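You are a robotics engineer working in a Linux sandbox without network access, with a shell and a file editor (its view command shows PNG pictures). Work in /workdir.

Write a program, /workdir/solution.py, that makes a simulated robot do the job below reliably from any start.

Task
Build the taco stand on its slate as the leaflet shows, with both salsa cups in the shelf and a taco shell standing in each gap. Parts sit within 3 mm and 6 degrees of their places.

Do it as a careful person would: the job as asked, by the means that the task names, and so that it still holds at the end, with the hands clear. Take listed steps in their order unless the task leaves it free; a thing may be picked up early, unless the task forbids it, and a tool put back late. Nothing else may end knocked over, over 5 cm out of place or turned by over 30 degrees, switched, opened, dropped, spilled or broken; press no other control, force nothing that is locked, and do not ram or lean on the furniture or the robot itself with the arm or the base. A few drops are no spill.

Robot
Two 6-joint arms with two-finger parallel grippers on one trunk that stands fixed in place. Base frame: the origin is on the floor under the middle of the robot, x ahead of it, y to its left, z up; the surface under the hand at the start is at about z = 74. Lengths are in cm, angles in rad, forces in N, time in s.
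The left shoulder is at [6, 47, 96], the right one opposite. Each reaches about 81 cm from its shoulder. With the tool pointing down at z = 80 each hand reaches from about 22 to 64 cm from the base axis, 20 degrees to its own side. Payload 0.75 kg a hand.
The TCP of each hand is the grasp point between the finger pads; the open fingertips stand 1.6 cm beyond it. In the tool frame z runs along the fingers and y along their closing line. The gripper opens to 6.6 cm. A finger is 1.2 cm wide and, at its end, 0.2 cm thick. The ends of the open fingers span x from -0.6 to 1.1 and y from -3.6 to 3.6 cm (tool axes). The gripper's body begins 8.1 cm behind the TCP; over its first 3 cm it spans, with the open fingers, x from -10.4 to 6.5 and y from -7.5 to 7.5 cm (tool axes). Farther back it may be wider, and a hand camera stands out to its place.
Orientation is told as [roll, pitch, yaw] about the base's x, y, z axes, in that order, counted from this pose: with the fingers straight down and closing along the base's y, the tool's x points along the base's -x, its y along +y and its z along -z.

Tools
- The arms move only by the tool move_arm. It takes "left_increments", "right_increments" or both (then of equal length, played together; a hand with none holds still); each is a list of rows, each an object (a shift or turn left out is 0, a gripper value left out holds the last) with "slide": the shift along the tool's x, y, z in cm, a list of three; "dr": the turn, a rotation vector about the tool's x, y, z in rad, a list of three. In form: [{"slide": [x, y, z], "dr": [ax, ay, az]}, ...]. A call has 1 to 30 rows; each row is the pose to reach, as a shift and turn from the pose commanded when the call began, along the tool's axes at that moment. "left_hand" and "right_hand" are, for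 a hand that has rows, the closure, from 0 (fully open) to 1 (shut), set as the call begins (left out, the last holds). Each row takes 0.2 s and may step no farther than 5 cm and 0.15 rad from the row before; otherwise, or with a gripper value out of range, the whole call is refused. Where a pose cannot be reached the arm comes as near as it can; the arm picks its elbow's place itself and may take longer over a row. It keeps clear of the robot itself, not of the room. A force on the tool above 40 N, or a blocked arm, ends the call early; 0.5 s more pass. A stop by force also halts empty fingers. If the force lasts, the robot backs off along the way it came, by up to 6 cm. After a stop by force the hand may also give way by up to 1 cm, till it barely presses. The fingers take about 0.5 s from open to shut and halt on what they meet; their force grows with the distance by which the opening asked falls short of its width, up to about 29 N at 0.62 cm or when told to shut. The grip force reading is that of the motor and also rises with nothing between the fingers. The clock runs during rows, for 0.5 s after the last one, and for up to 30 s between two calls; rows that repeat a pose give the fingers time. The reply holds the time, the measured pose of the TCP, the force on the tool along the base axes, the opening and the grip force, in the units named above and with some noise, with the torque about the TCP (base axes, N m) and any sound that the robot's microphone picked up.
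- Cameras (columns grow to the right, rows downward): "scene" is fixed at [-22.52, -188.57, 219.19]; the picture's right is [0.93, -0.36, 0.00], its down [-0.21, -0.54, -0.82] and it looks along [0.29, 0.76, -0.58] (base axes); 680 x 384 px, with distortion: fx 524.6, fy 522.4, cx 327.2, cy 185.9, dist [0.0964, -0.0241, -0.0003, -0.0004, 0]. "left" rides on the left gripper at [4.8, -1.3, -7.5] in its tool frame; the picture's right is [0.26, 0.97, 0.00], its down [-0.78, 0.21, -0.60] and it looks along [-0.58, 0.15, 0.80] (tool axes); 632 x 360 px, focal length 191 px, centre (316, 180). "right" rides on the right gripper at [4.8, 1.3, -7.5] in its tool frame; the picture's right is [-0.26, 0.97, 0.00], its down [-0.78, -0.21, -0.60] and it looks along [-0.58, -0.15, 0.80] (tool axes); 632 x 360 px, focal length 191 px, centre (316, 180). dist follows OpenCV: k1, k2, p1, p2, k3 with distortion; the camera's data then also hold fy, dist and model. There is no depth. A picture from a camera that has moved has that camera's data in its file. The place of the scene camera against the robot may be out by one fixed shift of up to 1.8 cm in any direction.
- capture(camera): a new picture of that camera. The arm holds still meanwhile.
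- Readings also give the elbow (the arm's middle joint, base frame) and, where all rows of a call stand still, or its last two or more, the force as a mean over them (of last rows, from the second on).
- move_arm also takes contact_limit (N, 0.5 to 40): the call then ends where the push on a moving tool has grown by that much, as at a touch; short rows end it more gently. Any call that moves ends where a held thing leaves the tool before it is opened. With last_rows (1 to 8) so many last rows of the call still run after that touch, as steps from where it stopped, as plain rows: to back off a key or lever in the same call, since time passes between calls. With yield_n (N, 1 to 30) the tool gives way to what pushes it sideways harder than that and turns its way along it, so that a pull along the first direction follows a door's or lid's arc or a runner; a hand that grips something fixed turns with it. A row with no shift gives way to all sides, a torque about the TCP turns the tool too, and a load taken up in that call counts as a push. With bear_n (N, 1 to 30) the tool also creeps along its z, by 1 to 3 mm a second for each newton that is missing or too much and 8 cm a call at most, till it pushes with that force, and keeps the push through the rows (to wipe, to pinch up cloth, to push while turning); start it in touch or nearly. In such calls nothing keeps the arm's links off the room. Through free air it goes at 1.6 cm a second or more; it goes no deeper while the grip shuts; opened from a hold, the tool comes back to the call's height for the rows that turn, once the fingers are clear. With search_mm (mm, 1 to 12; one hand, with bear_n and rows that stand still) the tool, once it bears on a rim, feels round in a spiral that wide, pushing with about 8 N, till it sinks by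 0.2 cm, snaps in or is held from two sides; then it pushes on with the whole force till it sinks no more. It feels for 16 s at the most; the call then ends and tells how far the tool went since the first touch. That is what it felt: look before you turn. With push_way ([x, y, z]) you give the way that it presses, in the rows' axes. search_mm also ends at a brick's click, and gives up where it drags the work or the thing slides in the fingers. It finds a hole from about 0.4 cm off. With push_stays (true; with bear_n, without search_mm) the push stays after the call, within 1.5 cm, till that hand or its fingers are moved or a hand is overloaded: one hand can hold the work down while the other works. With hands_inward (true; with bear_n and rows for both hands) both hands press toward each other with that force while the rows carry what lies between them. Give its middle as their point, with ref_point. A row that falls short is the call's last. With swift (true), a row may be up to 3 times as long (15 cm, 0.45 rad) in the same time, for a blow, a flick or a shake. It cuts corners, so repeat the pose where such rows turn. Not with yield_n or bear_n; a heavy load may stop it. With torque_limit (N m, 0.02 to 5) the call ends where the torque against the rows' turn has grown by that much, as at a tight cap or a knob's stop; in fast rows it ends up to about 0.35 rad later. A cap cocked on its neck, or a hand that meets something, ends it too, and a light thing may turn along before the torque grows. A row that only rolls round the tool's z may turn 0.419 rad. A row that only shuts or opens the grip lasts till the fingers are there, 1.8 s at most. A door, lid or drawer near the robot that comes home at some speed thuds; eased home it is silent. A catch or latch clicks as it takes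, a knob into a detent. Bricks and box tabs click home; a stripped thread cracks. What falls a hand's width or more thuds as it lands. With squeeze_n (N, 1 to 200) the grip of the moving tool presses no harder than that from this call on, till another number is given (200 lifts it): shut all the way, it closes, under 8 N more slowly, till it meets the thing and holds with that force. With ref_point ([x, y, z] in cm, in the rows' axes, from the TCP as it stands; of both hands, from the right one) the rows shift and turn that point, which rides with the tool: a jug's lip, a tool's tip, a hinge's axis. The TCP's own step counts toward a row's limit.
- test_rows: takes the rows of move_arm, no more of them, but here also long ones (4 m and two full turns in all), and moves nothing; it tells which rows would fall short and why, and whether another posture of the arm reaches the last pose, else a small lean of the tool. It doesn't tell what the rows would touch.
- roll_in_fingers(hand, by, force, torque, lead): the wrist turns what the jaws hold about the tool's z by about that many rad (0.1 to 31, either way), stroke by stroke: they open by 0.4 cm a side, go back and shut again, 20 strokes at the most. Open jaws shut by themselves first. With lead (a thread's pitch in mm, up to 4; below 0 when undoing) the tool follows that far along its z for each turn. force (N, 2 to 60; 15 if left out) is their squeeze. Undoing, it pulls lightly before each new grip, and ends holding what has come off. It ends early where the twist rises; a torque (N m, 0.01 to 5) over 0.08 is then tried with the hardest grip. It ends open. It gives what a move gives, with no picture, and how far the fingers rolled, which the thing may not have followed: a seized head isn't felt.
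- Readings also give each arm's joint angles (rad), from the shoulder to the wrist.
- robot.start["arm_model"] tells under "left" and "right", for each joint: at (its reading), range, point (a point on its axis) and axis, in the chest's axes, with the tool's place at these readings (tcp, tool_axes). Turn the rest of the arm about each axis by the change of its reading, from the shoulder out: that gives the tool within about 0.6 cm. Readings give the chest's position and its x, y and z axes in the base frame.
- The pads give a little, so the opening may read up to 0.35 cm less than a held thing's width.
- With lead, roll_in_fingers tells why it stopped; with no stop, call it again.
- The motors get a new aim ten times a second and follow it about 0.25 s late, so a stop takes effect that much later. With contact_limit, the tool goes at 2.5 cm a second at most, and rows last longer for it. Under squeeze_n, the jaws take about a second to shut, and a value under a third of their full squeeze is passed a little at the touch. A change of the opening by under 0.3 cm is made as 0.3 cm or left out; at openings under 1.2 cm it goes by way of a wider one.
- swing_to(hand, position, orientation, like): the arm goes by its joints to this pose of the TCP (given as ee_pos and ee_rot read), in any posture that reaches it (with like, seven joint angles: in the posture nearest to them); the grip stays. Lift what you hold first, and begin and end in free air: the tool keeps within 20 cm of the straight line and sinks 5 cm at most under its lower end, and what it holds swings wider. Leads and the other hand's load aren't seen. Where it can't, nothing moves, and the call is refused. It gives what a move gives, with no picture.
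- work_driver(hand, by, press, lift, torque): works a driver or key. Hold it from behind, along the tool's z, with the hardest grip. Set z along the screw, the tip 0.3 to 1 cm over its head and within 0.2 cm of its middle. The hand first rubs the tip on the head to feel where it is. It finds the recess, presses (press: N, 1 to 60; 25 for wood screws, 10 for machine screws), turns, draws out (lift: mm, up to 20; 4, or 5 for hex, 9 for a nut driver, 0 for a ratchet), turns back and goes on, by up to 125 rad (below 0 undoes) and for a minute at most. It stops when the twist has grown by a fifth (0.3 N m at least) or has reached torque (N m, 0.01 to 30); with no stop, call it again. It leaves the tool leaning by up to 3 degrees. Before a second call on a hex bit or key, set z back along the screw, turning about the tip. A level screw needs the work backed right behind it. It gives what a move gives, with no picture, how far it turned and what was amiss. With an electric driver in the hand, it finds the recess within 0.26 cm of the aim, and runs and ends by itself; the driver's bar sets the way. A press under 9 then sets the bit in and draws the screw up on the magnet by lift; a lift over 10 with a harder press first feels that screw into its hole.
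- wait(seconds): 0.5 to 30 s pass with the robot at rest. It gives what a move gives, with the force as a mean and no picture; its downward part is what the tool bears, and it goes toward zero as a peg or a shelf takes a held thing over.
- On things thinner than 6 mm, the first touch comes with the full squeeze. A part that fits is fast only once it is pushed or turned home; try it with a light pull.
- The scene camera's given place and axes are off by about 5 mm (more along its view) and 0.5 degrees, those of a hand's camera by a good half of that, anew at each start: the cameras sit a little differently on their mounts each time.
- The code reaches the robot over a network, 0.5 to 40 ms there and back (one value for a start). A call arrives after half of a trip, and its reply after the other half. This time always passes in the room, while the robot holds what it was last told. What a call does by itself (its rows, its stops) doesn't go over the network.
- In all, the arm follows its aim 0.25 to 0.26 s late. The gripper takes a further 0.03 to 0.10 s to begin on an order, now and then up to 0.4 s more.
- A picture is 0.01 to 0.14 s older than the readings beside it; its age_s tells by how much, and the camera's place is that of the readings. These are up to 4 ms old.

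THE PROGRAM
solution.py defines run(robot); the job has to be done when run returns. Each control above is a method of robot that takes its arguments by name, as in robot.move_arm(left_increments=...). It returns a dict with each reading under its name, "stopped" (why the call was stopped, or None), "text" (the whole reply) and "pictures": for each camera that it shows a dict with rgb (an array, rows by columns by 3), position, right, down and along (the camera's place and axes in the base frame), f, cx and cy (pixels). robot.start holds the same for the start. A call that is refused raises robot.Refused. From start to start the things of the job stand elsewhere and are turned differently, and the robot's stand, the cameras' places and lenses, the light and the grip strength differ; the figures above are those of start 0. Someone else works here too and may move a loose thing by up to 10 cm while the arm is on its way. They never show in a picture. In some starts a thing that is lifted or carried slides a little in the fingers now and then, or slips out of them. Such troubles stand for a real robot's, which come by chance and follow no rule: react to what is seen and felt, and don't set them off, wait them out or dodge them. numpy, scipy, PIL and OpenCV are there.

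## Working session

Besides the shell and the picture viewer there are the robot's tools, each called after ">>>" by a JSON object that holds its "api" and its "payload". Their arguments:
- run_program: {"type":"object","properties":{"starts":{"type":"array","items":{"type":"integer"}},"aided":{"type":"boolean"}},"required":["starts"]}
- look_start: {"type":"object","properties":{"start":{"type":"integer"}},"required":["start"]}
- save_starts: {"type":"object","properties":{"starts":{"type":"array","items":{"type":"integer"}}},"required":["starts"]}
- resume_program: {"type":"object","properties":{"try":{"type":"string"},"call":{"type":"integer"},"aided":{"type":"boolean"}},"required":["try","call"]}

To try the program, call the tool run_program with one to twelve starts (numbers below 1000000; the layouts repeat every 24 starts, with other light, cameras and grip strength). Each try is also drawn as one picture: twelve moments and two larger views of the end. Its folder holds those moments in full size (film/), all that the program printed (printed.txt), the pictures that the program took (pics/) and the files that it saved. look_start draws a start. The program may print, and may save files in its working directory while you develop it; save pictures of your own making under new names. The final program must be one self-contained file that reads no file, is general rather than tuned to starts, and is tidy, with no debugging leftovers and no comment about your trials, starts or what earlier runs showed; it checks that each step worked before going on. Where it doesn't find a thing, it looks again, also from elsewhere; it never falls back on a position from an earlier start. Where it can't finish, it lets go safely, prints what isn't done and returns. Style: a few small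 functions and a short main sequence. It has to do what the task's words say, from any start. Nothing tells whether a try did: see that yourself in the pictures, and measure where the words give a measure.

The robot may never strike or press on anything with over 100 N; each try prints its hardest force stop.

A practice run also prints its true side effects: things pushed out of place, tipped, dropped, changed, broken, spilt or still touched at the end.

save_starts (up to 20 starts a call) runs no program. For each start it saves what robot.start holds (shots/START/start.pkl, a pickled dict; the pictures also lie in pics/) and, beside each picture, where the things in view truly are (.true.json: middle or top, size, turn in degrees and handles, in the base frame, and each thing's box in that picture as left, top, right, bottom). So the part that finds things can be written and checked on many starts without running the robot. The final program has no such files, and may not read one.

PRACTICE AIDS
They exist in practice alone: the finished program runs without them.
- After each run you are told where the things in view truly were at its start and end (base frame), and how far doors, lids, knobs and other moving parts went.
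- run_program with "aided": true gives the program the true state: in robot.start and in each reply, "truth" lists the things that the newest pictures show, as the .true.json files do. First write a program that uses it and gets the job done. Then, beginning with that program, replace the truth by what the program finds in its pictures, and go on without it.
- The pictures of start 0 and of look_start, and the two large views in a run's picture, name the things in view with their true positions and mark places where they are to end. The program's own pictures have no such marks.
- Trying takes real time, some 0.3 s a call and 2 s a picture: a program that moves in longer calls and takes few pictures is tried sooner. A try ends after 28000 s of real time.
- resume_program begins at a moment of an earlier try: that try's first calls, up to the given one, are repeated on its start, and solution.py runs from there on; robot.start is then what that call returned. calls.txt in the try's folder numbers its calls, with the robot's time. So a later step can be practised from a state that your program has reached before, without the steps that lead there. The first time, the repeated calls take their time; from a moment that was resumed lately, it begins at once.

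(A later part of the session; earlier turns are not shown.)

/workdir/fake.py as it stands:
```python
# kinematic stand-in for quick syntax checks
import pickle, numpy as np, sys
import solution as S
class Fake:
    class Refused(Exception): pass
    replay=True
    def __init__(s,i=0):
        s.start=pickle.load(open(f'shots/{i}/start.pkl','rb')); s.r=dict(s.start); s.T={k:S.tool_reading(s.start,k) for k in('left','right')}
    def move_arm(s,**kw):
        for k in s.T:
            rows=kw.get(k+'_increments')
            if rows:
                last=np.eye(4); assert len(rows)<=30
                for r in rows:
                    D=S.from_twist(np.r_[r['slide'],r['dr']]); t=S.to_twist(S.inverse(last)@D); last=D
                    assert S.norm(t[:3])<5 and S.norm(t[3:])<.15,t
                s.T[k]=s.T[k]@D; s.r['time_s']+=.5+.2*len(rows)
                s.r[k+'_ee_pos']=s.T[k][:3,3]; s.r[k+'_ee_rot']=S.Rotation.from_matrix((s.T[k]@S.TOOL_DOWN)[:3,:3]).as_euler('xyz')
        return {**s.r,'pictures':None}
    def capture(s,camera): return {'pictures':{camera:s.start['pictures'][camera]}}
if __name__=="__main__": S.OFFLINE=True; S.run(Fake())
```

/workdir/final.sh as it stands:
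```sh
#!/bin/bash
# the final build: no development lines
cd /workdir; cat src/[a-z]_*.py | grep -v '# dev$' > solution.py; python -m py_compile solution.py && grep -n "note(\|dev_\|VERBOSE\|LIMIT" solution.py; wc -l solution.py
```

```bash
cd /workdir; cat src/g_plan* src/z_main*
```

```text
# ---------------------------------------------------------------- choosing how to hold and to watch

Hold = namedtuple("Hold", "cost hand grasp pose part")
HAND_OVER_COST = 2.5
TILTS = np.array([0, 15, 30, 42, 52, 62]) * DEG


def pinch(x, z, tilt, flip):
    """The tool with its fingertips at x, z, closing along y and leaning toward x."""
    return shift(x, 0, z) @ turn("y", tilt) @ turn("z", flip) @ TOOL_DOWN @ shift(*-FINGER_TIP)


def astride(x, z, slant, depth, tilt, flip):
    """The tool over either face of a lying part, closing on its edges along z, or slanted toward x."""
    return [shift(x, 0, z) @ turn("y", slant) @ turn("x", face * 90 * DEG) @ pinch(0, 0.5 * abs(np.sin(tilt)) - depth, tilt, flip)
            for face in (1, -1)]


def rail_grasps(tilt, flip):
    for x in (-10.6, -6, -1.4, 0.9, 3.2, 7.6):
        yield Grasp(pinch(x - 0.8 * np.tan(tilt), 1.35 + 0.3 * abs(np.sin(tilt)), tilt, flip), 0.8, 0.02 * x * x)
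    for x in (-6, -1.4, 3.2):
        yield from (Grasp(pose, RAIL_TOP, 1 + 0.02 * x * x, plunge=0.25) for pose in astride(x, RAIL_TOP / 2, 0, 0.2, tilt, flip))


def divider_grasps(tilt, flip):
    for x in (0, -2.2, 2.2):
        tips = x + 1.6 * np.sin(tilt)
        yield Grasp(pinch(tips, 2.9 + 1.2 * np.cos(tilt), tilt, flip), 0.6, 0.1 * abs(x) + 3 * (abs(tips) > 2.5))
    for x, width in ((0, 3.48), (-4.13, 2.94), (4.13, 2.94)) if abs(tilt) < 0.8 else ():
        for pose in astride(x, 0.45 + 0.4 * np.tan(tilt) * (tilt < 0), 90 * DEG, 0.1, tilt, flip):
            yield Grasp(pose, width, 1 + 0.1 * abs(x) + abs(tilt), plunge=0.3, leeway=0.68)


def shelf_grasps(tilt, flip):
    for x, (z, plunge) in product((0, -2.2, 2.2, -3.8, 3.8, -5.5, 5.5), ((-0.6, 0), (0.2, 0.25))):
        pose = pinch(x + (z - 0.2) * np.tan(tilt), z + 0.45 * abs(np.sin(tilt)), tilt, flip)
        yield Grasp(pose, 5.6, 0.02 * x * x + 4 * plunge, plunge=plunge)


def cup_grasps(tilt, flip):
    sin, cos = np.sin(tilt), np.cos(tilt)
    for heading in turn("z", np.arange(0, 360, 20) * DEG) if tilt >= 0 else []:
        yield Grasp(heading @ pinch(-0.9 * sin, 4.85 - cos + 0.2 * sin, tilt, flip), 4.15)
        yield Grasp(heading @ shift(z=2) @ pinch(-0.9 * np.sin(1.4 + 1.5 * tilt), -0.9 * np.cos(1.4 + 1.5 * tilt), 1.4 + 1.5 * tilt, flip), 3.75, 1)


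def shell_grasps(tilt, flip):
    for heading in (EYE, turn("z", np.pi)):
        wall = heading @ shift(y=0.09 - SHELL_FOOT) @ turn("x", SHELL_LEAN)
        for (x, z), tipping in product(((0, 4.75), (-1.8, 4.5), (1.8, 4.5), (-3, 3.6), (3, 3.6)), (0, 0.2, 0.38, 0.55, 0.7, -0.25)):
            yield Grasp(wall @ pinch(x, z, tilt, flip), 0.18, 0.15 * abs(x) + 12 * abs(tipping), tipping)
        for way in (1, -1):
            yield Grasp(wall @ astride(1.9 * way, 2.9, 0.12 * way, 1.0, tilt, flip)[0], 5.9, 1)
    yield Grasp(turn("x", np.pi) @ pinch(0, -0.9, tilt, flip), 2.0, 1)


def all_grasps(kind, grasps_at):
    """The ways to hold a part, as tool poses in its frame."""
    return [grasp._replace(cost=grasp.cost + 0.6 * tilt ** 2) for tilt, flip in product(np.union1d(TILTS, -TILTS), (0, np.pi))
            for grasp in grasps_at(tilt, flip)
            if min(hull.distance(apply(inverse(grasp.pose), SHAPES[kind].points)).min() for hull in PALM) > 0.5]


GRASPS = {kind: all_grasps(kind, grasps_at) for kind, grasps_at in zip(
    COUNTS, (rail_grasps, divider_grasps, shelf_grasps, cup_grasps, shell_grasps))}


def gap_for(grasp, extra=1.4):
    return min(max(grasp.width + min(extra, grasp.leeway) + 1.5 * abs(grasp.tipping), 1.25), FULL_OPENING)


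def approach_of(pose, grasp):
    """The tool just before it shuts. A shell out of reach is met aslant and tips into line in the jaws."""
    if not grasp.tipping:
        return pose @ grasp.pose
    pivot = shift(*FINGER_TIP) @ shift(z=-0.7)
    along = grasp.pose[:3, :3].T @ np.cross(grasp.pose[:3, 3] * [0, 1, 0], [0, 0, -1])
    return pose @ grasp.pose @ pivot @ from_twist([0, 0, 0, *(unit(along) * grasp.tipping)]) @ inverse(pivot)


def backed(tool, distance):
    """Drawn back between the jaws' planes, half upward and half along the fingers."""
    return tool @ shift(*distance / 2 * (tool[2, :3] * [1, 0, 1] - [0, 0, 1]))


def crowding(room, hand, tool, opening):
    hulls = hand.hulls(hand.solve(tool), opening)
    tips = room.clearance(hulls[0:4:2], 0.8)
    rest = room.clearance(hulls[1:4:2] + hulls[4:], 2.0) if tips > 0.04 else 0
    return 2 * (0.8 - tips) + 10 * max(0.2 - tips, 0) + 0.6 * (2.0 - rest) if rest > 0.6 else np.inf


def shuts_freely(room, tool, width, opening):
    """Whether nothing else gets between the jaws."""
    tips = [(FINGER[0], tool @ frame) for gap in (width, (width + opening) / 2) for frame in finger_frames(gap)]
    return room.clearance(tips, 0.1) > 0.04


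def holds_of(part, poses, grasps, room, extra, hands):
    """The hands' ways to hold the part in one of these poses."""
    holds = []
    for hand, pose in product(hands, poses):
        tools = np.array([approach_of(pose, grasp) for grasp in grasps])
        for grasp, tool, strain in zip(grasps, tools, hand.strain(tools)):
            if strain < np.inf and hand.strain(np.array([backed(tool, 4), shift(z=3) @ tool]), 0.02).sum() < np.inf:
                cost = grasp.cost + strain + crowding(room, hand, tool, gap_for(grasp, extra))
                if (cost < np.inf and crowding(room, hand, backed(tool, 3), gap_for(grasp, extra)) < np.inf
                        and shuts_freely(room, tool, grasp.width, gap_for(grasp, extra))):
                    holds.append(Hold(cost, hand, grasp, pose, part))
    return holds


def same_places(kind, seat):
    turns = {"rail": [0], "cup": np.arange(0, 360, 40) * DEG}.get(kind, [0, np.pi])
    return [seat @ turn("z", angle) for angle in turns]


MEETINGS = np.array([shift(x, y, z) @ turn("z", yaw) @ turn("x", roll) @ turn("y", pitch) for x, y, z, yaw, roll, pitch in product(
    (34, 42), (-7, 0, 7), (84, 89, 95), np.arange(-50, 51, 25) * DEG, (-0.35, 0, 0.35), np.arange(0, 360, 20) * DEG)])


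def meeting_place(holds):
    """The part's pose in mid-air at which it passes best between these two holds, or None."""
    part, far_up = holds[0].part, shift(60, 0, 150)
    first, second = (gripper_hulls(far_up @ hold.grasp.pose, gap_for(hold.grasp)) for hold in holds)
    if Room([], first).clearance(second) < 1.2:
        return None
    left, right = (hold.grasp.pose for hold in sorted(holds, key=lambda hold: hold.hand.side))
    across = unit(right[:3, 2] - left[:3, 2])
    up = unit(np.cross(across, np.cross(left[:3, 2] + right[:3, 2] + 0.01 * left[:3, 0], across)))
    poses = MEETINGS @ inverse(pose_of(np.c_[np.cross(across, up), across, up], (left[:3, 3] + right[:3, 3]) / 2))
    costs = 0.03 * (poses[:, 2, 3] + abs(poses[:, 1, 3])) + sum(
        hold.hand.strain(poses @ hold.grasp.pose @ shift(z=z), 0.12) / 2 for hold in holds for z in (0, -7))
    things = Room(part.world.without(part))
    for pose in poses[np.argsort(costs)[:min(40, np.isfinite(costs).sum())]]:
        first, second = (hold.hand.hulls(hold.hand.solve(pose @ hold.grasp.pose), gap_for(hold.grasp)) for hold in holds)
        if things.clearance([(part.shape.hull, pose)] + first + second, 3) > 2.5 and Room([], first).clearance(second) > 1.1:
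            return pose
    return None


def choose_route(picks, places, patience=600):
    """The best holds for taking and for setting, each with the place where it takes over from the other hand."""
    picks, places = ({(hold.hand.side, *hold.grasp.pose.ravel()): hold for hold in sorted(holds, key=lambda hold: -hold.cost)}
                     for holds in (picks, places))
    direct = min(((pick.cost + places[key].cost, pick, places[key]) for key, pick in picks.items() if key in places),
                 key=lambda route: route[0], default=(np.inf,))
    pairs = [(pick.cost + place.cost + HAND_OVER_COST, pick, place) for pick, place in product(picks.values(), places.values())
             if pick.hand is not place.hand and pick.grasp.pose[:3, 2] @ place.grasp.pose[:3, 2] < 0.35]
    for cost, pick, place in sorted(pairs, key=lambda pair: pair[0])[:patience]:
        if cost < direct[0] and (meeting := meeting_place([pick, place])) is not None:
            return [(pick, None), (place, meeting)]
    return [(hold, None) for hold in direct[1:]]


def detour(picks, places, grasps):
    """A route on which the other hand holds the part for a while, so that the first can take it another way."""
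    holds = [Hold(grasp.cost, hand, grasp, None, picks[0].part) for hand in picks[0].part.world.hands for grasp in grasps]
    for hold in sorted(holds, key=lambda hold: hold.cost)[::len(holds) // 250 + 1]:
        if (there := choose_route(picks, [hold], 12)) and (back := choose_route([hold._replace(part=there[0][0].part)], places, 12)):
            return there + back[1:]
    return []


def plan(parts, seat, whim):
    """Chooses one of the parts and the holds that take it to the seat. The whim shakes up the costs, for a fresh choice."""
    def shuffle(holds):
        return [hold._replace(cost=hold.cost + whim * np.random.random()) for hold in holds]
    world, kind = parts[0].world, parts[0].kind
    straight = [grasp for grasp in GRASPS[kind] if not grasp.tipping]
    held = [Hold(0, hand, hand.present_grasp(), None, hand.load) for hand in world.hands if hand.load]
    places = shuffle(holds_of(parts[0], same_places(kind, seat), straight + [hold.grasp for hold in held],
                              Room(world.without(*parts)), 0.9, world.hands))
    for grasps in (straight, GRASPS[kind]):
        picks = held or shuffle([hold for part in parts for hold in holds_of(
            part, [part.pose()], grasps, Room(world.without(part)), 1.4, world.hands)])
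        if route := choose_route(picks, places):
            return route
    return detour(picks, places, straight) if picks and places else []


def bearing(rise, heading):
    return np.array([np.cos(rise) * np.cos(heading), np.cos(rise) * np.sin(heading), np.sin(rise)])


def viewpoints(hand, target, room):
    """Free tool poses all round a target, with the camera aimed at it."""
    for distance, rise, heading in product((19, 25, 33), np.array([28, 42, 58]) * DEG, np.arange(70, 291, 20) * DEG):
        tool = hand.aimed(target + distance * bearing(rise, heading), target)
        if hand.strain(tool) < np.inf and room.clearance(hand.hulls(hand.solve(tool), FULL_OPENING), 3) > 2.5:
            yield tool


def watching_pose(hand, part, seat, stand, tools):
    """Where this hand's camera adds most to the other's at the first of these poses, and is clear of it at all of them."""
    worker, target = hand.other, apply(seat, np.array([0, 0, 1.5]))
    hulls = [worker.hulls(worker.solve(worker.within_reach(tool)), gap_for(worker.grasp)) for tool in tools]
    held, bodies = (part.shape, tools[0] @ part.local), [thing.body() for thing in stand]
    room = Room(hand.world.without(part), sum(hulls, [(part.shape.hull, held[1])]))
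    prior = np.linalg.inv(spread(0.3, 0.15, 0.3, 2, 2, 1))

    def information(camera, hiding):
        doubt = range_doubt(camera, *held)
        for targets in ([held], bodies[:1] if part.kind == "rail" else bodies):
            edges = visible_edges(camera, targets, bodies + [held], [(hull, T, 0.3) for hull, T in hiding])
            J = edge_jacobian(camera, seat, edges)
            doubt += np.linalg.inv(0.3 * (len(J) > 25) * J.T @ J + 0.01 * prior)
        return np.linalg.inv(doubt)
    known = prior + 0.3 * information(tools[0] @ worker.camera.local, worker.hulls(worker.solve(tools[0]))[:4])
    corners = np.array([adjoint(shift(*-corner))[:3] for corner in part.shape.corners * [1, 1, 0]])

    def cost(tool):
        doubt = np.linalg.inv(known + information(tool @ hand.camera.local, gripper_hulls(tool, FULL_OPENING)[:4] + hulls[0]))
        return np.sqrt(np.einsum("kij,jl,kil", corners, doubt, corners)) * (1 + 0.1 * hand.strain(tool))
    return min(viewpoints(hand, target, room), key=cost, default=None)


# ---------------------------------------------------------------- the job

TOUR_OFFSETS = [(0, 0, 0), (3, -5, -2), (-3, 5, 1)]
PATIENCE = 8


def free_hands(world):
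    return [hand for hand in world.hands if not hand.load]


def loose_parts(world):
    """The parts that lie or stand about, or stand free in their seats."""
    return [thing for thing in world.without(*(hand.load for hand in world.hands))
            if thing.kind in COUNTS and (thing.kind in FREE_STANDING or not thing.seat)]


def withdraw(world):
    """Takes both hands home, wherever a step broke off. A part that is still held stays in the hand."""
    for hand in sorted(world.hands, key=lambda hand: hand.load is not None):
        hand.ease()
        if hand.load and not hand.spans(hand.grasp):
            world.forget(hand.load)
            hand.load = None
        back_off(hand)
    for hand in sorted(world.hands, key=lambda hand: (hand.load is not None, -distance_between(hand.tool.pose(), hand.home))):
        go_home(hand)


def take_stock(world, views):
    """Brings the world up to date with these views."""
    for part in loose_parts(world):
        part.unsettle(NUDGE_DOUBT)
    survey = Survey(views)
    find_slate(survey)
    if not world.all("leaflet"):
        find_leaflet(survey)
    for thing in loose_parts(world) + [rack for rack in world.things if rack.kind in STOCK]:
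        if not survey.shows(thing) and not world.riders(thing):
            world.forget(thing)
    find_parts(survey)
    for part in loose_parts(world):
        play, part.seat = 0.38 if part.seat else 0.28, None
        for seat in open_seats(world):
            if seat.kind == part.kind and sits(part, seat, play):
                record(part, seat)
    note('STOCK missing', missing(world), 'open', len(open_seats(world)), dev_check(world))  # dev


def survey_table(world, setbacks):
    """Looks closely where a part was lost, then all over the table, and again from other places while one is missing."""
    if world.at_work in world.without(*(hand.load for hand in world.hands)):
        world.forget(world.at_work)
    views = [view for kind in missing(world) if kind in world.last_known
             for view in look_round(free_hands(world), apply(world.last_known[kind], SHAPES[kind].middle))]
    for offset in np.roll(TOUR_OFFSETS, -setbacks, 0):
        for hand in free_hands(world):
            views += tour(hand, [(eye + offset, target) for eye, target in SURVEY[hand.side]])
        take_stock(world, views)
        if not missing(world):
            return


def astray(part):
    """Whether a part has left its rack, has fallen over, or is on the stand but not in a seat."""
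    if part.kind in FREE_STANDING:
        return part.pose()[2, 2] < 0.98 or part.pose()[2, 3] > TABLE_Z + 0.5
    return part.parent is None or part.parent is part.world.slate


def candidates(world, kind):
    """The parts to choose from: the one in hand, else one that has gone astray, else all of the kind."""
    parts = [part for part in world.all(kind) if not part.seat]
    strays = [part for part in parts if astray(part)][:1]
    if not parts:
        raise Trouble(f"a {kind} is not to be found")
    return [hand.load for hand in world.hands if hand.load] or strays or parts


def install(world, seat, setbacks):
    """Takes a part to its seat. One that ends up off the middle is set anew."""
    for play in (0.17, 0.22, 0.28):
        parts = candidates(world, seat.kind)
        route = plan(parts, world.slate.pose() @ seat.local, max(setbacks - 1, 0))
        part = world.at_work = route[0][0].part if route else parts[0]
        if not route:
            if setbacks >= 2 and part in loose_parts(world) and astray(part):
                drag(part)
            raise Trouble(f"no way to hold the {part.kind} reaches its place")
        note('PLAN', seat.kind, route[0][0].part.middle(), *('%s %.1f tilt %d w %.1f%s' % (h.hand.side, h.cost, np.degrees(np.arccos(-h.grasp.pose[2, 2])), h.grasp.width, ' meet' * (m is not None)) for h, m in route))  # dev
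        for hold, meeting in route:
            if meeting is not None:
                hand_over(hold, meeting)
            elif not hold.hand.load:
                pick_up(hold)
        Fitting(hold.hand, seat, hold.pose).fit()
        if sits(part, seat, play):
            note('DONE', part.kind)  # dev
            world.at_work = None
            return record(part, seat)
    raise Trouble(f"the {seat.kind} does not sit right")


def review(world):
    """Looks the finished stand over from close by."""
    views, slate = [], world.slate.pose()
    withdraw(world)
    for hand, way in zip(world.hands, (-1, 1)):
        views += tour(hand, [(apply(slate, np.array(eye) * [way, 1, 1]), apply(slate, np.array([way * x, 0, 0]))[:2])
                             for eye, x in (((4, -14, 26), 3), ((20, -10, 26), 7))])
    take_stock(world, views)
    dev_review(world)  # dev
    if open_seats(world):
        raise Trouble("a part has not stayed in its place")


def build(world, setbacks):
    """Goes on with the job from whatever state it is in."""
    withdraw(world)
    survey_table(world, setbacks)
    for hand in world.hands:
        if hand.load and setbacks % 3 == 0:
            put_down(hand)
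    held = [hand.load.kind for hand in world.hands if hand.load]
    for seat in sorted(open_seats(world), key=lambda seat: seat.kind not in held):
        if len(SEATS) - len(open_seats(world)) >= LIMIT: return  # dev
        install(world, seat, setbacks)
        setbacks = 0
    review(world)


def give_up(world):
    try:
        withdraw(world)
        for hand in world.hands:
            if hand.load:
                put_down(hand)
                go_home(hand)
    except Trouble as trouble:
        print("Stopped where it is:", trouble)
    print("Not done:", ", ".join(seat.kind for seat in open_seats(world)) or "the last check")


def run(robot):
    world = World()
    for side in ("left", "right"):
        Hand(robot, world, side)
    setbacks, fewest_open = 0, len(SEATS)
    while setbacks <= PATIENCE:
        try:
            build(world, setbacks)
            return print("The taco stand is built.")
        except Trouble as trouble:
            print("Setback:", trouble)
            note('TROUBLE', trouble)  # dev
        setbacks = 1 if len(open_seats(world)) < fewest_open else setbacks + 1
        fewest_open = min(fewest_open, len(open_seats(world)))
    give_up(world)
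```

```bash
cd /workdir; cat src/i_skills*; cat inject.py; cat fin.py
```

```text
# ---------------------------------------------------------------- looking

SURVEY = {"left": [((38, 8, 104), (50, 4)), ((31, 10, 106), (27, 8)), ((34, 26, 108), (26, 26)),
                   ((38, 26, 107), (42, 26)), ((44, 28, 107), (56, 28))],
          "right": [((38, -12, 105), (50, -8)), ((34, -14, 108), (27, -14)), ((34, -46, 108), (26, -46)),
                    ((40, -44, 107), (42, -44)), ((48, -52, 107), (57, -52)), ((47, -26, 107), (59, -26))]}
GENTLE_SQUEEZE = 12
PINCH_DOUBT = spread(0.15, 0.03, 0.15, 0.5, 2, 0.5)
SPAN_DOUBT = spread(0.15, 0.06, 0.15, 2, 2, 2)
SLIP_DOUBT = spread(0.25, 0.02, 0.25, 0.3, 3, 0.3)
NUDGE_DOUBT = spread(0.25, 0.25, 0.02, 0.3, 0.3, 2)


def view_from(hand, tool):
    go_home(hand.other)
    hand.travel(tool)
    view = hand.photograph()
    view.find_fingers()
    return view


def tour(hand, stops):
    """Pictures from several stops, each an eye point and a point on the table."""
    views = [view_from(hand, hand.within_reach(hand.aimed(eye, (*target, TABLE_Z)))) for eye, target in stops]
    go_home(hand)
    return views


def look_round(hands, spot):
    """Close pictures of a spot on the table from several sides."""
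    target = np.r_[spot[:2], TABLE_Z + 2]
    options = [(hand, tool) for hand in hands for tool in viewpoints(hand, target, hand.room())]
    eyes = [target + 22 * bearing(50 * DEG, np.random.normal(heading, 10) * DEG) for heading in (90, 150, 210, 270) if options]
    return [view_from(*min(options, key=lambda option: distance_between(option[1] @ option[0].camera.local, shift(*eye))))
            for eye in eyes]


def look(hands, things):
    views = [hand.photograph() for hand in hands]
    for view in views:
        view.hand.tool.loosen(PLAY_DOUBT)
        view.settle()
        view.study(things)
    note('look', *(f"| {v.hand.side[0]} " + ' '.join(f'{t.kind[:3]}{m.quality:.2f}/{m.count}' for t, m in v.matches.items() if m) for v in views))  # dev
    dev_views(views)  # dev
    return views


def watch_load(hand, eyes, things=(), slip=0.15):
    """Measures anew how the part sits in the jaws. Gives the views, or None where they do not show it."""
    if not hand.spans(hand.grasp):
        raise Trouble(f"the {hand.load.kind} is gone from the {hand.side} hand")
    for doubt in (slip * SLIP_DOUBT, 4 * SLIP_DOUBT + SPAN_DOUBT, 25 * SLIP_DOUBT):
        hand.load.loosen(doubt, hand.tool.pose())
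        views = look(eyes, [*things, hand.load])
        if any(view.shows(hand.load) for view in views):
            return views
        if len(eyes) == 1 and not things:
            return None
    raise Trouble(f"the {hand.load.kind} is not seen in the {hand.side} hand")


def neighbours(part):
    return [thing for thing in part.world.without(part)
            if thing.kind != "leaflet" and norm(thing.middle() - part.middle()) < 10 + thing.shape.radius]


# ---------------------------------------------------------------- handling

def shut_on(hand, part, grasp):
    """Shuts the jaws, which centre the part between them."""
    off = to_twist(inverse(approach_of(part.pose(), grasp)) @ hand.tool.pose())
    hand.grasp = grasp._replace(tipping=0)
    hand.grip(0, GENTLE_SQUEEZE if part.kind in FREE_STANDING and grasp.width > 1 else 200)
    note('shut', part.kind, hand.side, 'off', off[:3], off[3:] / DEG, 'width', hand.opening, 'F', hand.force)  # dev
    if not hand.spans(grasp):
        raise Trouble(f"the jaws did not shut on the {part.kind}")
    part.reset(hand.tool, inverse(grasp.pose @ from_twist(off * [1, 0, 1, 0, 1, 0])), np.zeros((6, 6)))
    part.loosen(SPAN_DOUBT if grasp.width > 1 else PINCH_DOUBT, hand.tool.pose())
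    hand.load = part


def reach_for(hold):
    """Brings the open jaws to a part, looking at it on the way. Beside a flat part the tips go down to the ground."""
    hand, part = hold.hand, hold.part
    go_home(hand.other)
    hand.travel(hand.within_reach(backed(approach_of(part.pose(), hold.grasp), 8)))
    part.unsettle(NUDGE_DOUBT)
    for distance in (4, 0):
        if not look([hand], neighbours(part) + [part])[0].shows(part):
            raise Trouble(f"the {part.kind} is not where it was")
        if distance:
            hand.grip(gap_for(hold.grasp))
        hand.settle(backed(approach_of(part.pose(), hold.grasp), distance + 2.5 * hold.grasp.plunge), 0.25)
    if hold.grasp.plunge:
        hand.glide([backed(approach_of(part.pose(), hold.grasp), -hold.grasp.plunge)], 0.25, free=False)


def pick_up(hold):
    hand = hold.hand
    reach_for(hold)
    shut_on(hand, hold.part, hold.grasp)
    hand.glide([hand.within_reach(shift(z=3) @ hand.tool.pose())], 0.7)
    watch_load(hand, [hand], slip=1)
    back_off(hand)


def drag(part):
    """Draws a part that offers no hold out into the open, under the fingertips."""
    world, room, high_up = part.world, Room(part.world.without(part)), part.middle() + [0, 0, 50]
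    rays = unit(apply(part.pose(), part.shape.middle + np.outer([0, -0.3, 0.3], [part.shape.radius, 0, 0])) - high_up)
    touches = [Grasp(inverse(part.pose()) @ shift(*high_up + distance * ray) @ turn("z", heading) @ pinch(0, 0, tilt, 0), 0, 40 * norm(ray[:2]), plunge=0.7)
               for ray, distance in zip(rays, cast([part.body()], high_up, rays)[0]) if distance < np.inf
               for heading, tilt in product(np.arange(0, 360, 30) * DEG, (0, 0.3, 0.6))]
    holds = holds_of(part, [part.pose()], touches, room, 0, world.hands) if touches else []
    others = cKDTree(np.concatenate(room.clouds))
    ways = sorted((length * bearing(0, heading) for length, heading in product((3, 6), np.arange(0, 360, 20) * DEG)),
                  key=lambda way: -sum(others.query(part.points()[::5] + share * way)[0].clip(0, 3).mean() for share in (0.3, 0.6, 1)))
    for way, hold in product(ways, sorted(holds, key=lambda hold: hold.cost)[:20]):
        if holds_of(part, [shift(*way) @ part.pose()], [hold.grasp], room, 0, [hold.hand]):
            note('DRAG', part.kind, hold.hand.side, part.middle(), way)  # dev
            reach_for(hold)
            hold.hand.glide([shift(*way) @ backed(part.pose() @ hold.grasp.pose, -hold.grasp.plunge)], 0.4, free=False)
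            note('  dragged', hold.hand.force, hold.hand.tool.pose()[:3, 3] - (shift(*way) @ part.pose() @ hold.grasp.pose)[:3, 3])  # dev
            part.reset(None, shift(*way) @ part.pose(), STANDING_DOUBT)
            return hold.hand.glide([backed(hold.hand.tool.pose(), 4)], 0.7)


def hand_over(hold, meeting):
    taker, giver, part = hold.hand, hold.hand.other, hold.hand.other.load
    giver.travel(meeting @ inverse(part.local))
    taker.travel(part.pose() @ hold.grasp.pose @ shift(z=-8))
    watch_load(giver, [giver, taker], slip=1)
    taker.grip(gap_for(hold.grasp))
    taker.settle(part.pose() @ hold.grasp.pose @ shift(z=-4), 0.25)
    watch_load(giver, [giver, taker], slip=0.05)
    taker.settle(part.pose() @ hold.grasp.pose, 0.2)
    shut_on(taker, part, hold.grasp)
    giver.load = None
    giver.grip(gap_for(giver.grasp))
    giver.glide([giver.tool.pose() @ shift(z=-6)])
    watch_load(taker, [taker, giver], slip=1)
    go_home(giver)


def go_home(hand):
    hand.travel(hand.home)
    if not hand.load and hand.opening < FULL_OPENING - 0.3:
        hand.grip(FULL_OPENING)


def back_off(hand):
    """Leaves whatever the hand is at, by the freest of the straight ways."""
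    room, tool = hand.room(), hand.tool.pose()
    if not hand.load and hand.grasp and hand.opening < gap_for(hand.grasp, 0.5):
        hand.grip(max(gap_for(hand.grasp, 0.9), hand.opening + 0.9))
    if room.clearance(hand.bulk()) < 2:
        ways = [shift(z=5) @ tool] if hand.load else [backed(tool, 5), tool @ shift(z=-5), shift(z=5) @ tool]
        hand.glide([max(map(hand.within_reach, ways), key=lambda way: sum(
            room.clearance(hand.bulk(hand.solve(blend(tool, way, share))), 0.8) for share in (0.3, 0.6, 1)))], 0.7)


def put_down(hand):
    """Leaves the held part on a free spot of the table, standing if the arm can do that."""
    part, room = hand.load, Room(hand.world.without(hand.load))
    taken = cKDTree(np.concatenate(room.clouds)[:, :2])
    for lie in (EYE, UPRIGHT, inverse(UPRIGHT), turn("x", np.pi)):
        poses = [rested(part.shape, shift(x, y, TABLE_Z) @ turn("z", yaw) @ lie @ shift(*-part.shape.middle))
                 for x, y, yaw in product((30, 37, 44), range(-48, 40, 6), np.arange(0, 360, 45) * DEG)]
        poses = [pose for pose in poses if taken.query(apply(pose, part.shape.points[::10])[:, :2])[0].min() > 2.5]
        if holds := holds_of(part, poses, [hand.present_grasp()], room, 0.9, [hand]):
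            pose = min(holds, key=lambda hold: hold.cost).pose
            hand.travel(shift(z=3) @ pose @ inverse(part.local))
            watch_load(hand, [hand])
            hand.glide([pose @ inverse(part.local)], 0.4)
            return let_go(hand, None)
    raise Trouble(f"there is no room to put the {part.kind} down")


def let_go(hand, support):
    part, hand.load = hand.load, None
    part.attach(support, spread(0.1, 0.1, 0.15, 1.5, 1, 1))
    hand.grip(gap_for(hand.grasp, 0.9))
    hand.glide([hand.within_reach(backed(hand.tool.pose(), 4))], 0.8)


# ---------------------------------------------------------------- setting a part in

Stage = namedtuple("Stage", "level floor aside sweeps")
HOVER = {"rail": 1.3, "divider": 3.1, "shelf": 1.3, "cup": 4.0, "shell": 0.8}
# A divider goes down a little aside, so that the rails' slots take it first, and then slides onto its notches.
# Cups and shells stop short of the ground, which would drag them off the middle.
ALONG, ACROSS = np.eye(3)[:2]
STAGES = {"rail": [Stage(0.1, -0.25, 0, [ACROSS, ALONG])], "shelf": [Stage(0.1, -0.25, 0, [ALONG, 0.6 * ACROSS])],
          "divider": [Stage(SLOT_DEPTH + 0.22, SLOT_DEPTH - 0.13, 0.45, [ACROSS]), Stage(0.1, -0.25, 0, [ALONG])],
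          "cup": [Stage(0.55, 0.3, 0, [0.5 * ALONG, 0.5 * ACROSS])], "shell": [Stage(0.55, 0.3, 0, [])]}
LETTING_HEIGHT = 0.22


class Fitting:
    """Brings a held part into its seat on the slate."""

    def __init__(self, hand, seat, place):
        self.hand, self.part, self.seat, self.slate = hand, hand.load, seat, hand.world.slate
        self.local, self.stand = inverse(self.slate.pose()) @ place, stand_of(hand.world)
        self.feet, self.eyes = self.part.shape.feet, [hand]

    def place(self):
        return self.slate.pose() @ self.local

    def tool_for(self, x=0.0, y=0.0, z=0.0):
        return self.place() @ shift(x, y, z) @ inverse(self.part.local)

    def offset(self):
        return inverse(self.place()) @ self.part.pose()

    def height(self):
        return self.offset()[2, 3]

    def watch(self, slip):
        views = watch_load(self.hand, self.eyes, self.stand, slip)
        note('  off', self.offset()[:3, 3], to_twist(self.offset())[3:] / DEG, dev_true(self))  # dev
        if not any(view.shows(thing) for view in views for thing in self.stand if thing.kind != "rail"):
            raise Trouble("the stand is not where it was")

    def arrive(self):
        """Holds the part over its seat, with the other hand's camera looking on from the side."""
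        hand, hover = self.hand, HOVER[self.part.kind]
        hand.travel(hand.within_reach(self.tool_for(z=hover + 3)))
        heights = (0, hover) if self.part.kind in FREE_STANDING else (hover, 0)
        tools = [self.tool_for(z=z) for z in (*heights, hover + 3)] + [backed(self.tool_for(), 6)]
        if (pose := watching_pose(hand.other, self.part, self.place(), self.stand, tools)) is not None:
            hand.other.travel(pose)
            self.eyes = [hand.other, hand]
        self.watch(1)
        hulls = hand.hulls(hand.solve(self.tool_for()), gap_for(hand.grasp, 0.9))
        if hand.strain(self.tool_for(), -0.03) == np.inf or Room(hand.world.without(self.part)).clearance(hulls) < -0.15:
            raise Trouble(f"the {self.part.kind} has slid too far in the jaws")

    def line_up(self):
        aim = np.array([STAGES[self.part.kind][0].aside, 0, HOVER[self.part.kind]])
        for _ in range(3):
            self.hand.glide([self.tool_for(*aim)], 0.6)
            self.watch(0.03)
            if norm((apply(self.offset(), self.feet) - self.feet - aim)[:, :2]).max() < 0.22:
                return

    def nudged(self, joints, offset):
        return self.hand.nudged(joints, apply(self.place(), self.feet), self.place()[:3, :3] @ offset)

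    def press(self, aim, sweeps):
        """Bears down toward the aim and sweeps from side to side, so that the part finds its way."""
        joints = self.hand.solve(self.tool_for(*aim))
        path = [joints] + [self.nudged(joints, sweep * side) for sweep in sweeps for side in (-1, 1, 0)]
        self.hand.follow(path, 0.12 if sweeps else 0.25, free=False)
        note('  press', aim, 'w %.2f' % (norm(sweeps[0]) if sweeps else 0), self.offset()[:3, 3], to_twist(self.offset())[3:] / DEG, 'F', self.hand.force)  # dev

    def sink(self, stage):
        """Lowers the part step by step to the level of a stage. It feels about where it stalls, and keeps to the way found."""
        stalls, aim, lead, height = 0, np.array([stage.aside, 0.0]), 0, self.height()
        while height > stage.level + 0.12 * bool(stalls) and stalls < 4:
            step = 0.45 if stalls else max(0.65, 0.3 * height)
            sweeps = [(0.05 + 0.15 * stalls) * sweep for sweep in stage.sweeps if stalls]
            self.press(np.r_[aim + lead, max(height - step, stage.floor)], sweeps)
            stalls, height = stalls + 1 if height - self.height() < 0.25 else 0, self.height()
            if sweeps and not stalls:
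                aim += stage.sweeps[0][:2] * (self.offset()[:2, 3] - aim)
            lead = np.clip(lead + 0.5 * np.clip(aim - self.offset()[:2, 3], -0.3, 0.3), -0.5, 0.5)
        return stalls < 4

    def centre(self):
        """Brings a part that no slot guides to the middle of its seat, just off the ground."""
        for _ in range(6):
            error = [0, 0, LETTING_HEIGHT] - self.offset()[:3, 3]
            error[2] *= abs(error[2]) > 0.1
            if norm(error) < 0.05 or norm(error) > 0.8:
                return
            self.hand.follow([self.nudged(self.hand.joints, error)], 0.2)
            note('  centre', error, '->', self.offset()[:3, 3], to_twist(self.offset())[3:] / DEG)  # dev

    def lower(self):
        all(self.sink(stage) for stage in STAGES[self.part.kind])
        self.hand.ease()
        self.watch(0.3)
        if self.part.kind in FREE_STANDING:
            self.centre()
            self.watch(0.03)
            self.centre()
        return sits(self.part, self.seat, 0.25)

    def fit(self):
        self.arrive()
        for _ in range(4):
            self.line_up()
            if self.lower():
                break
        else:
            raise Trouble(f"the {self.part.kind} does not go in")
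        let_go(self.hand, self.slate)
        if self.part.kind in FREE_STANDING:
            landed = self.local @ from_twist(to_twist(self.offset()) * [1, 1, 0, 0, 0, 1])
            self.part.reset(self.slate, landed, spread(0.15, 0.15, 0.03, 0.5, 0.5, 1))
        self.slate.loosen(spread(0.05, 0.05, 0, 0, 0, 0.15))
        views = look(self.eyes, self.stand + [self.part])
        note('SET', self.part.kind, self.offset()[:3, 3], to_twist(self.offset())[3:] / DEG, dev_true(self))  # dev
        if not any(view.shows(self.part) for view in views):
            raise Trouble(f"the {self.part.kind} did not stay in its place")
        go_home(self.hand)

# ---- dev: drop injection
INJ = dict(rng=None, at=None, n=0, kinds={})
_send, _shut = Hand.send, shut_on
def shut_on(hand, part, grasp):
    _shut(hand, part, grasp)
    if INJ['rng'] is None: INJ['rng'] = np.random.default_rng(int(abs(hash(tuple(np.round(REC.start['left_wrist_force'] + REC.start['right_wrist_force'], 1).tolist()))) % 10**9))
    r = INJ['rng']; INJ['at'] = None
    chance = dict(rail=.22, divider=.12, shelf=.3, cup=.3, shell=.2)[part.kind] * (1 if tuple(REC.start['left_wrist_force']) in OLD else 1.8)
    if INJ['n'] < 4 and not INJ['kinds'].get(part.kind) and r.random() < chance:
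        INJ['at'] = r.choice([r.uniform(2, 8), r.uniform(8, 22), r.uniform(15, 40)]); INJ['way'] = 0
def send(self, commands, **options):
    if self.load is None or INJ['at'] is None or options: return _send(self, commands, **options)
    P = np.array([link_frames(self.side, c)[-1][:3, 3] for c in [self.command] + list(commands)])
    way = INJ['way'] + np.cumsum(norm(np.diff(P, axis=0))); k = int(np.searchsorted(way, INJ['at']))
    if k >= len(commands): INJ['way'] = way[-1]; return _send(self, commands)
    INJ['at'] = None; INJ['n'] += 1; INJ['kinds'][self.load.kind] = 1
    if k: _send(self, commands[:k])
    note('INJECT', self.load.kind, self.side, self.load.middle())
    _send(self, (list(commands[k:k + 3]) + [commands[-1]] * 3)[:3], **{self.side + '_hand': float(max(0, 1 - (self.opening + 2.0) / 6.6))})
    self.grip(0, 12)
    raise Trouble('injected drop')
Hand.send = send
OLD = [(-0.8, 0.2, 0.8), (0.9, -0.3, -0.1), (-0.2, -0.2, 0.4), (0.3, -0.5, 0.3), (-0.6, -0.6, -1.1)]
"""true final offsets in the slate frame (x along, y across), with the slate's yaw refined"""
from lib import *
import pickle,sys,glob
np.set_printoptions(precision=2,suppress=True,linewidth=220,floatmode='fixed',sign=' ')
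KIND={'slate base':'slate','slotted rail':'rail','green divider':'divider','red cup shelf':'shelf','salsa cup':'cup','taco shell':'shell'}
def final(d):
    L=pickle.load(open(d+'/log.pkl','rb')); seen=[]
    for n,kw,r in L[::-1]:
        for t in r.get('truth') or []:
            if t['name'] in KIND and not any(s['name']==t['name'] and norm(np.subtract(s['centre'],t['centre']))<1.5 for s in seen): seen.append(t)
    S=[t for t in seen if t['name']=='slate base'][0]; best=None
    for dy in np.linspace(-.5,.5,21):
        P=shift(*S['centre'][:2],74)@turn('z',(S['yaw']+dy)*DEG); P=P@turn('z',np.pi*(P[1,0]>0)); E=[]
        for seat in SEATS:
            mid=apply(seat.local,SHAPES[seat.kind].middle); E.append(min((apply(inverse(P),np.array(t['centre']))-mid for t in seen if KIND[t['name']]==seat.kind),key=norm))
        E=np.array(E); c=np.var(E[2:8,1])+(dy/10)**2*.3
        if best is None or c<best[0]: best=(c,E,P)
    return best[1:]
if __name__=='__main__':
    A=[]
    for d in sys.argv[1:]:
        E,P=final(d); E[norm(E)>1]=np.nan; A.append(E)
        print(d[-7:],'x',(E[:,0]*100).round().astype(int).clip(-99,99),'y',(E[:,1]*100).round().astype(int).clip(-99,99),'max %.2f'%np.nanmax(norm(E[:,:2])))
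    A=np.array(A)
    for k in(0,1,2): print('mean',np.nanmean(A[...,k],0)); print('std ',np.nanstd(A[...,k],0))
```

```bash
cd /workdir; cp -r src tmp/src_v6; ./final.sh; python fake.py 2>&1 | tail -3
```

```text
1945 solution.py
Setback: the slate is not to be seen
Setback: the slate is not to be seen
Not done: rail, rail, divider, divider, divider, divider, divider, shelf, cup, cup, shell, shell, shell, shell
```

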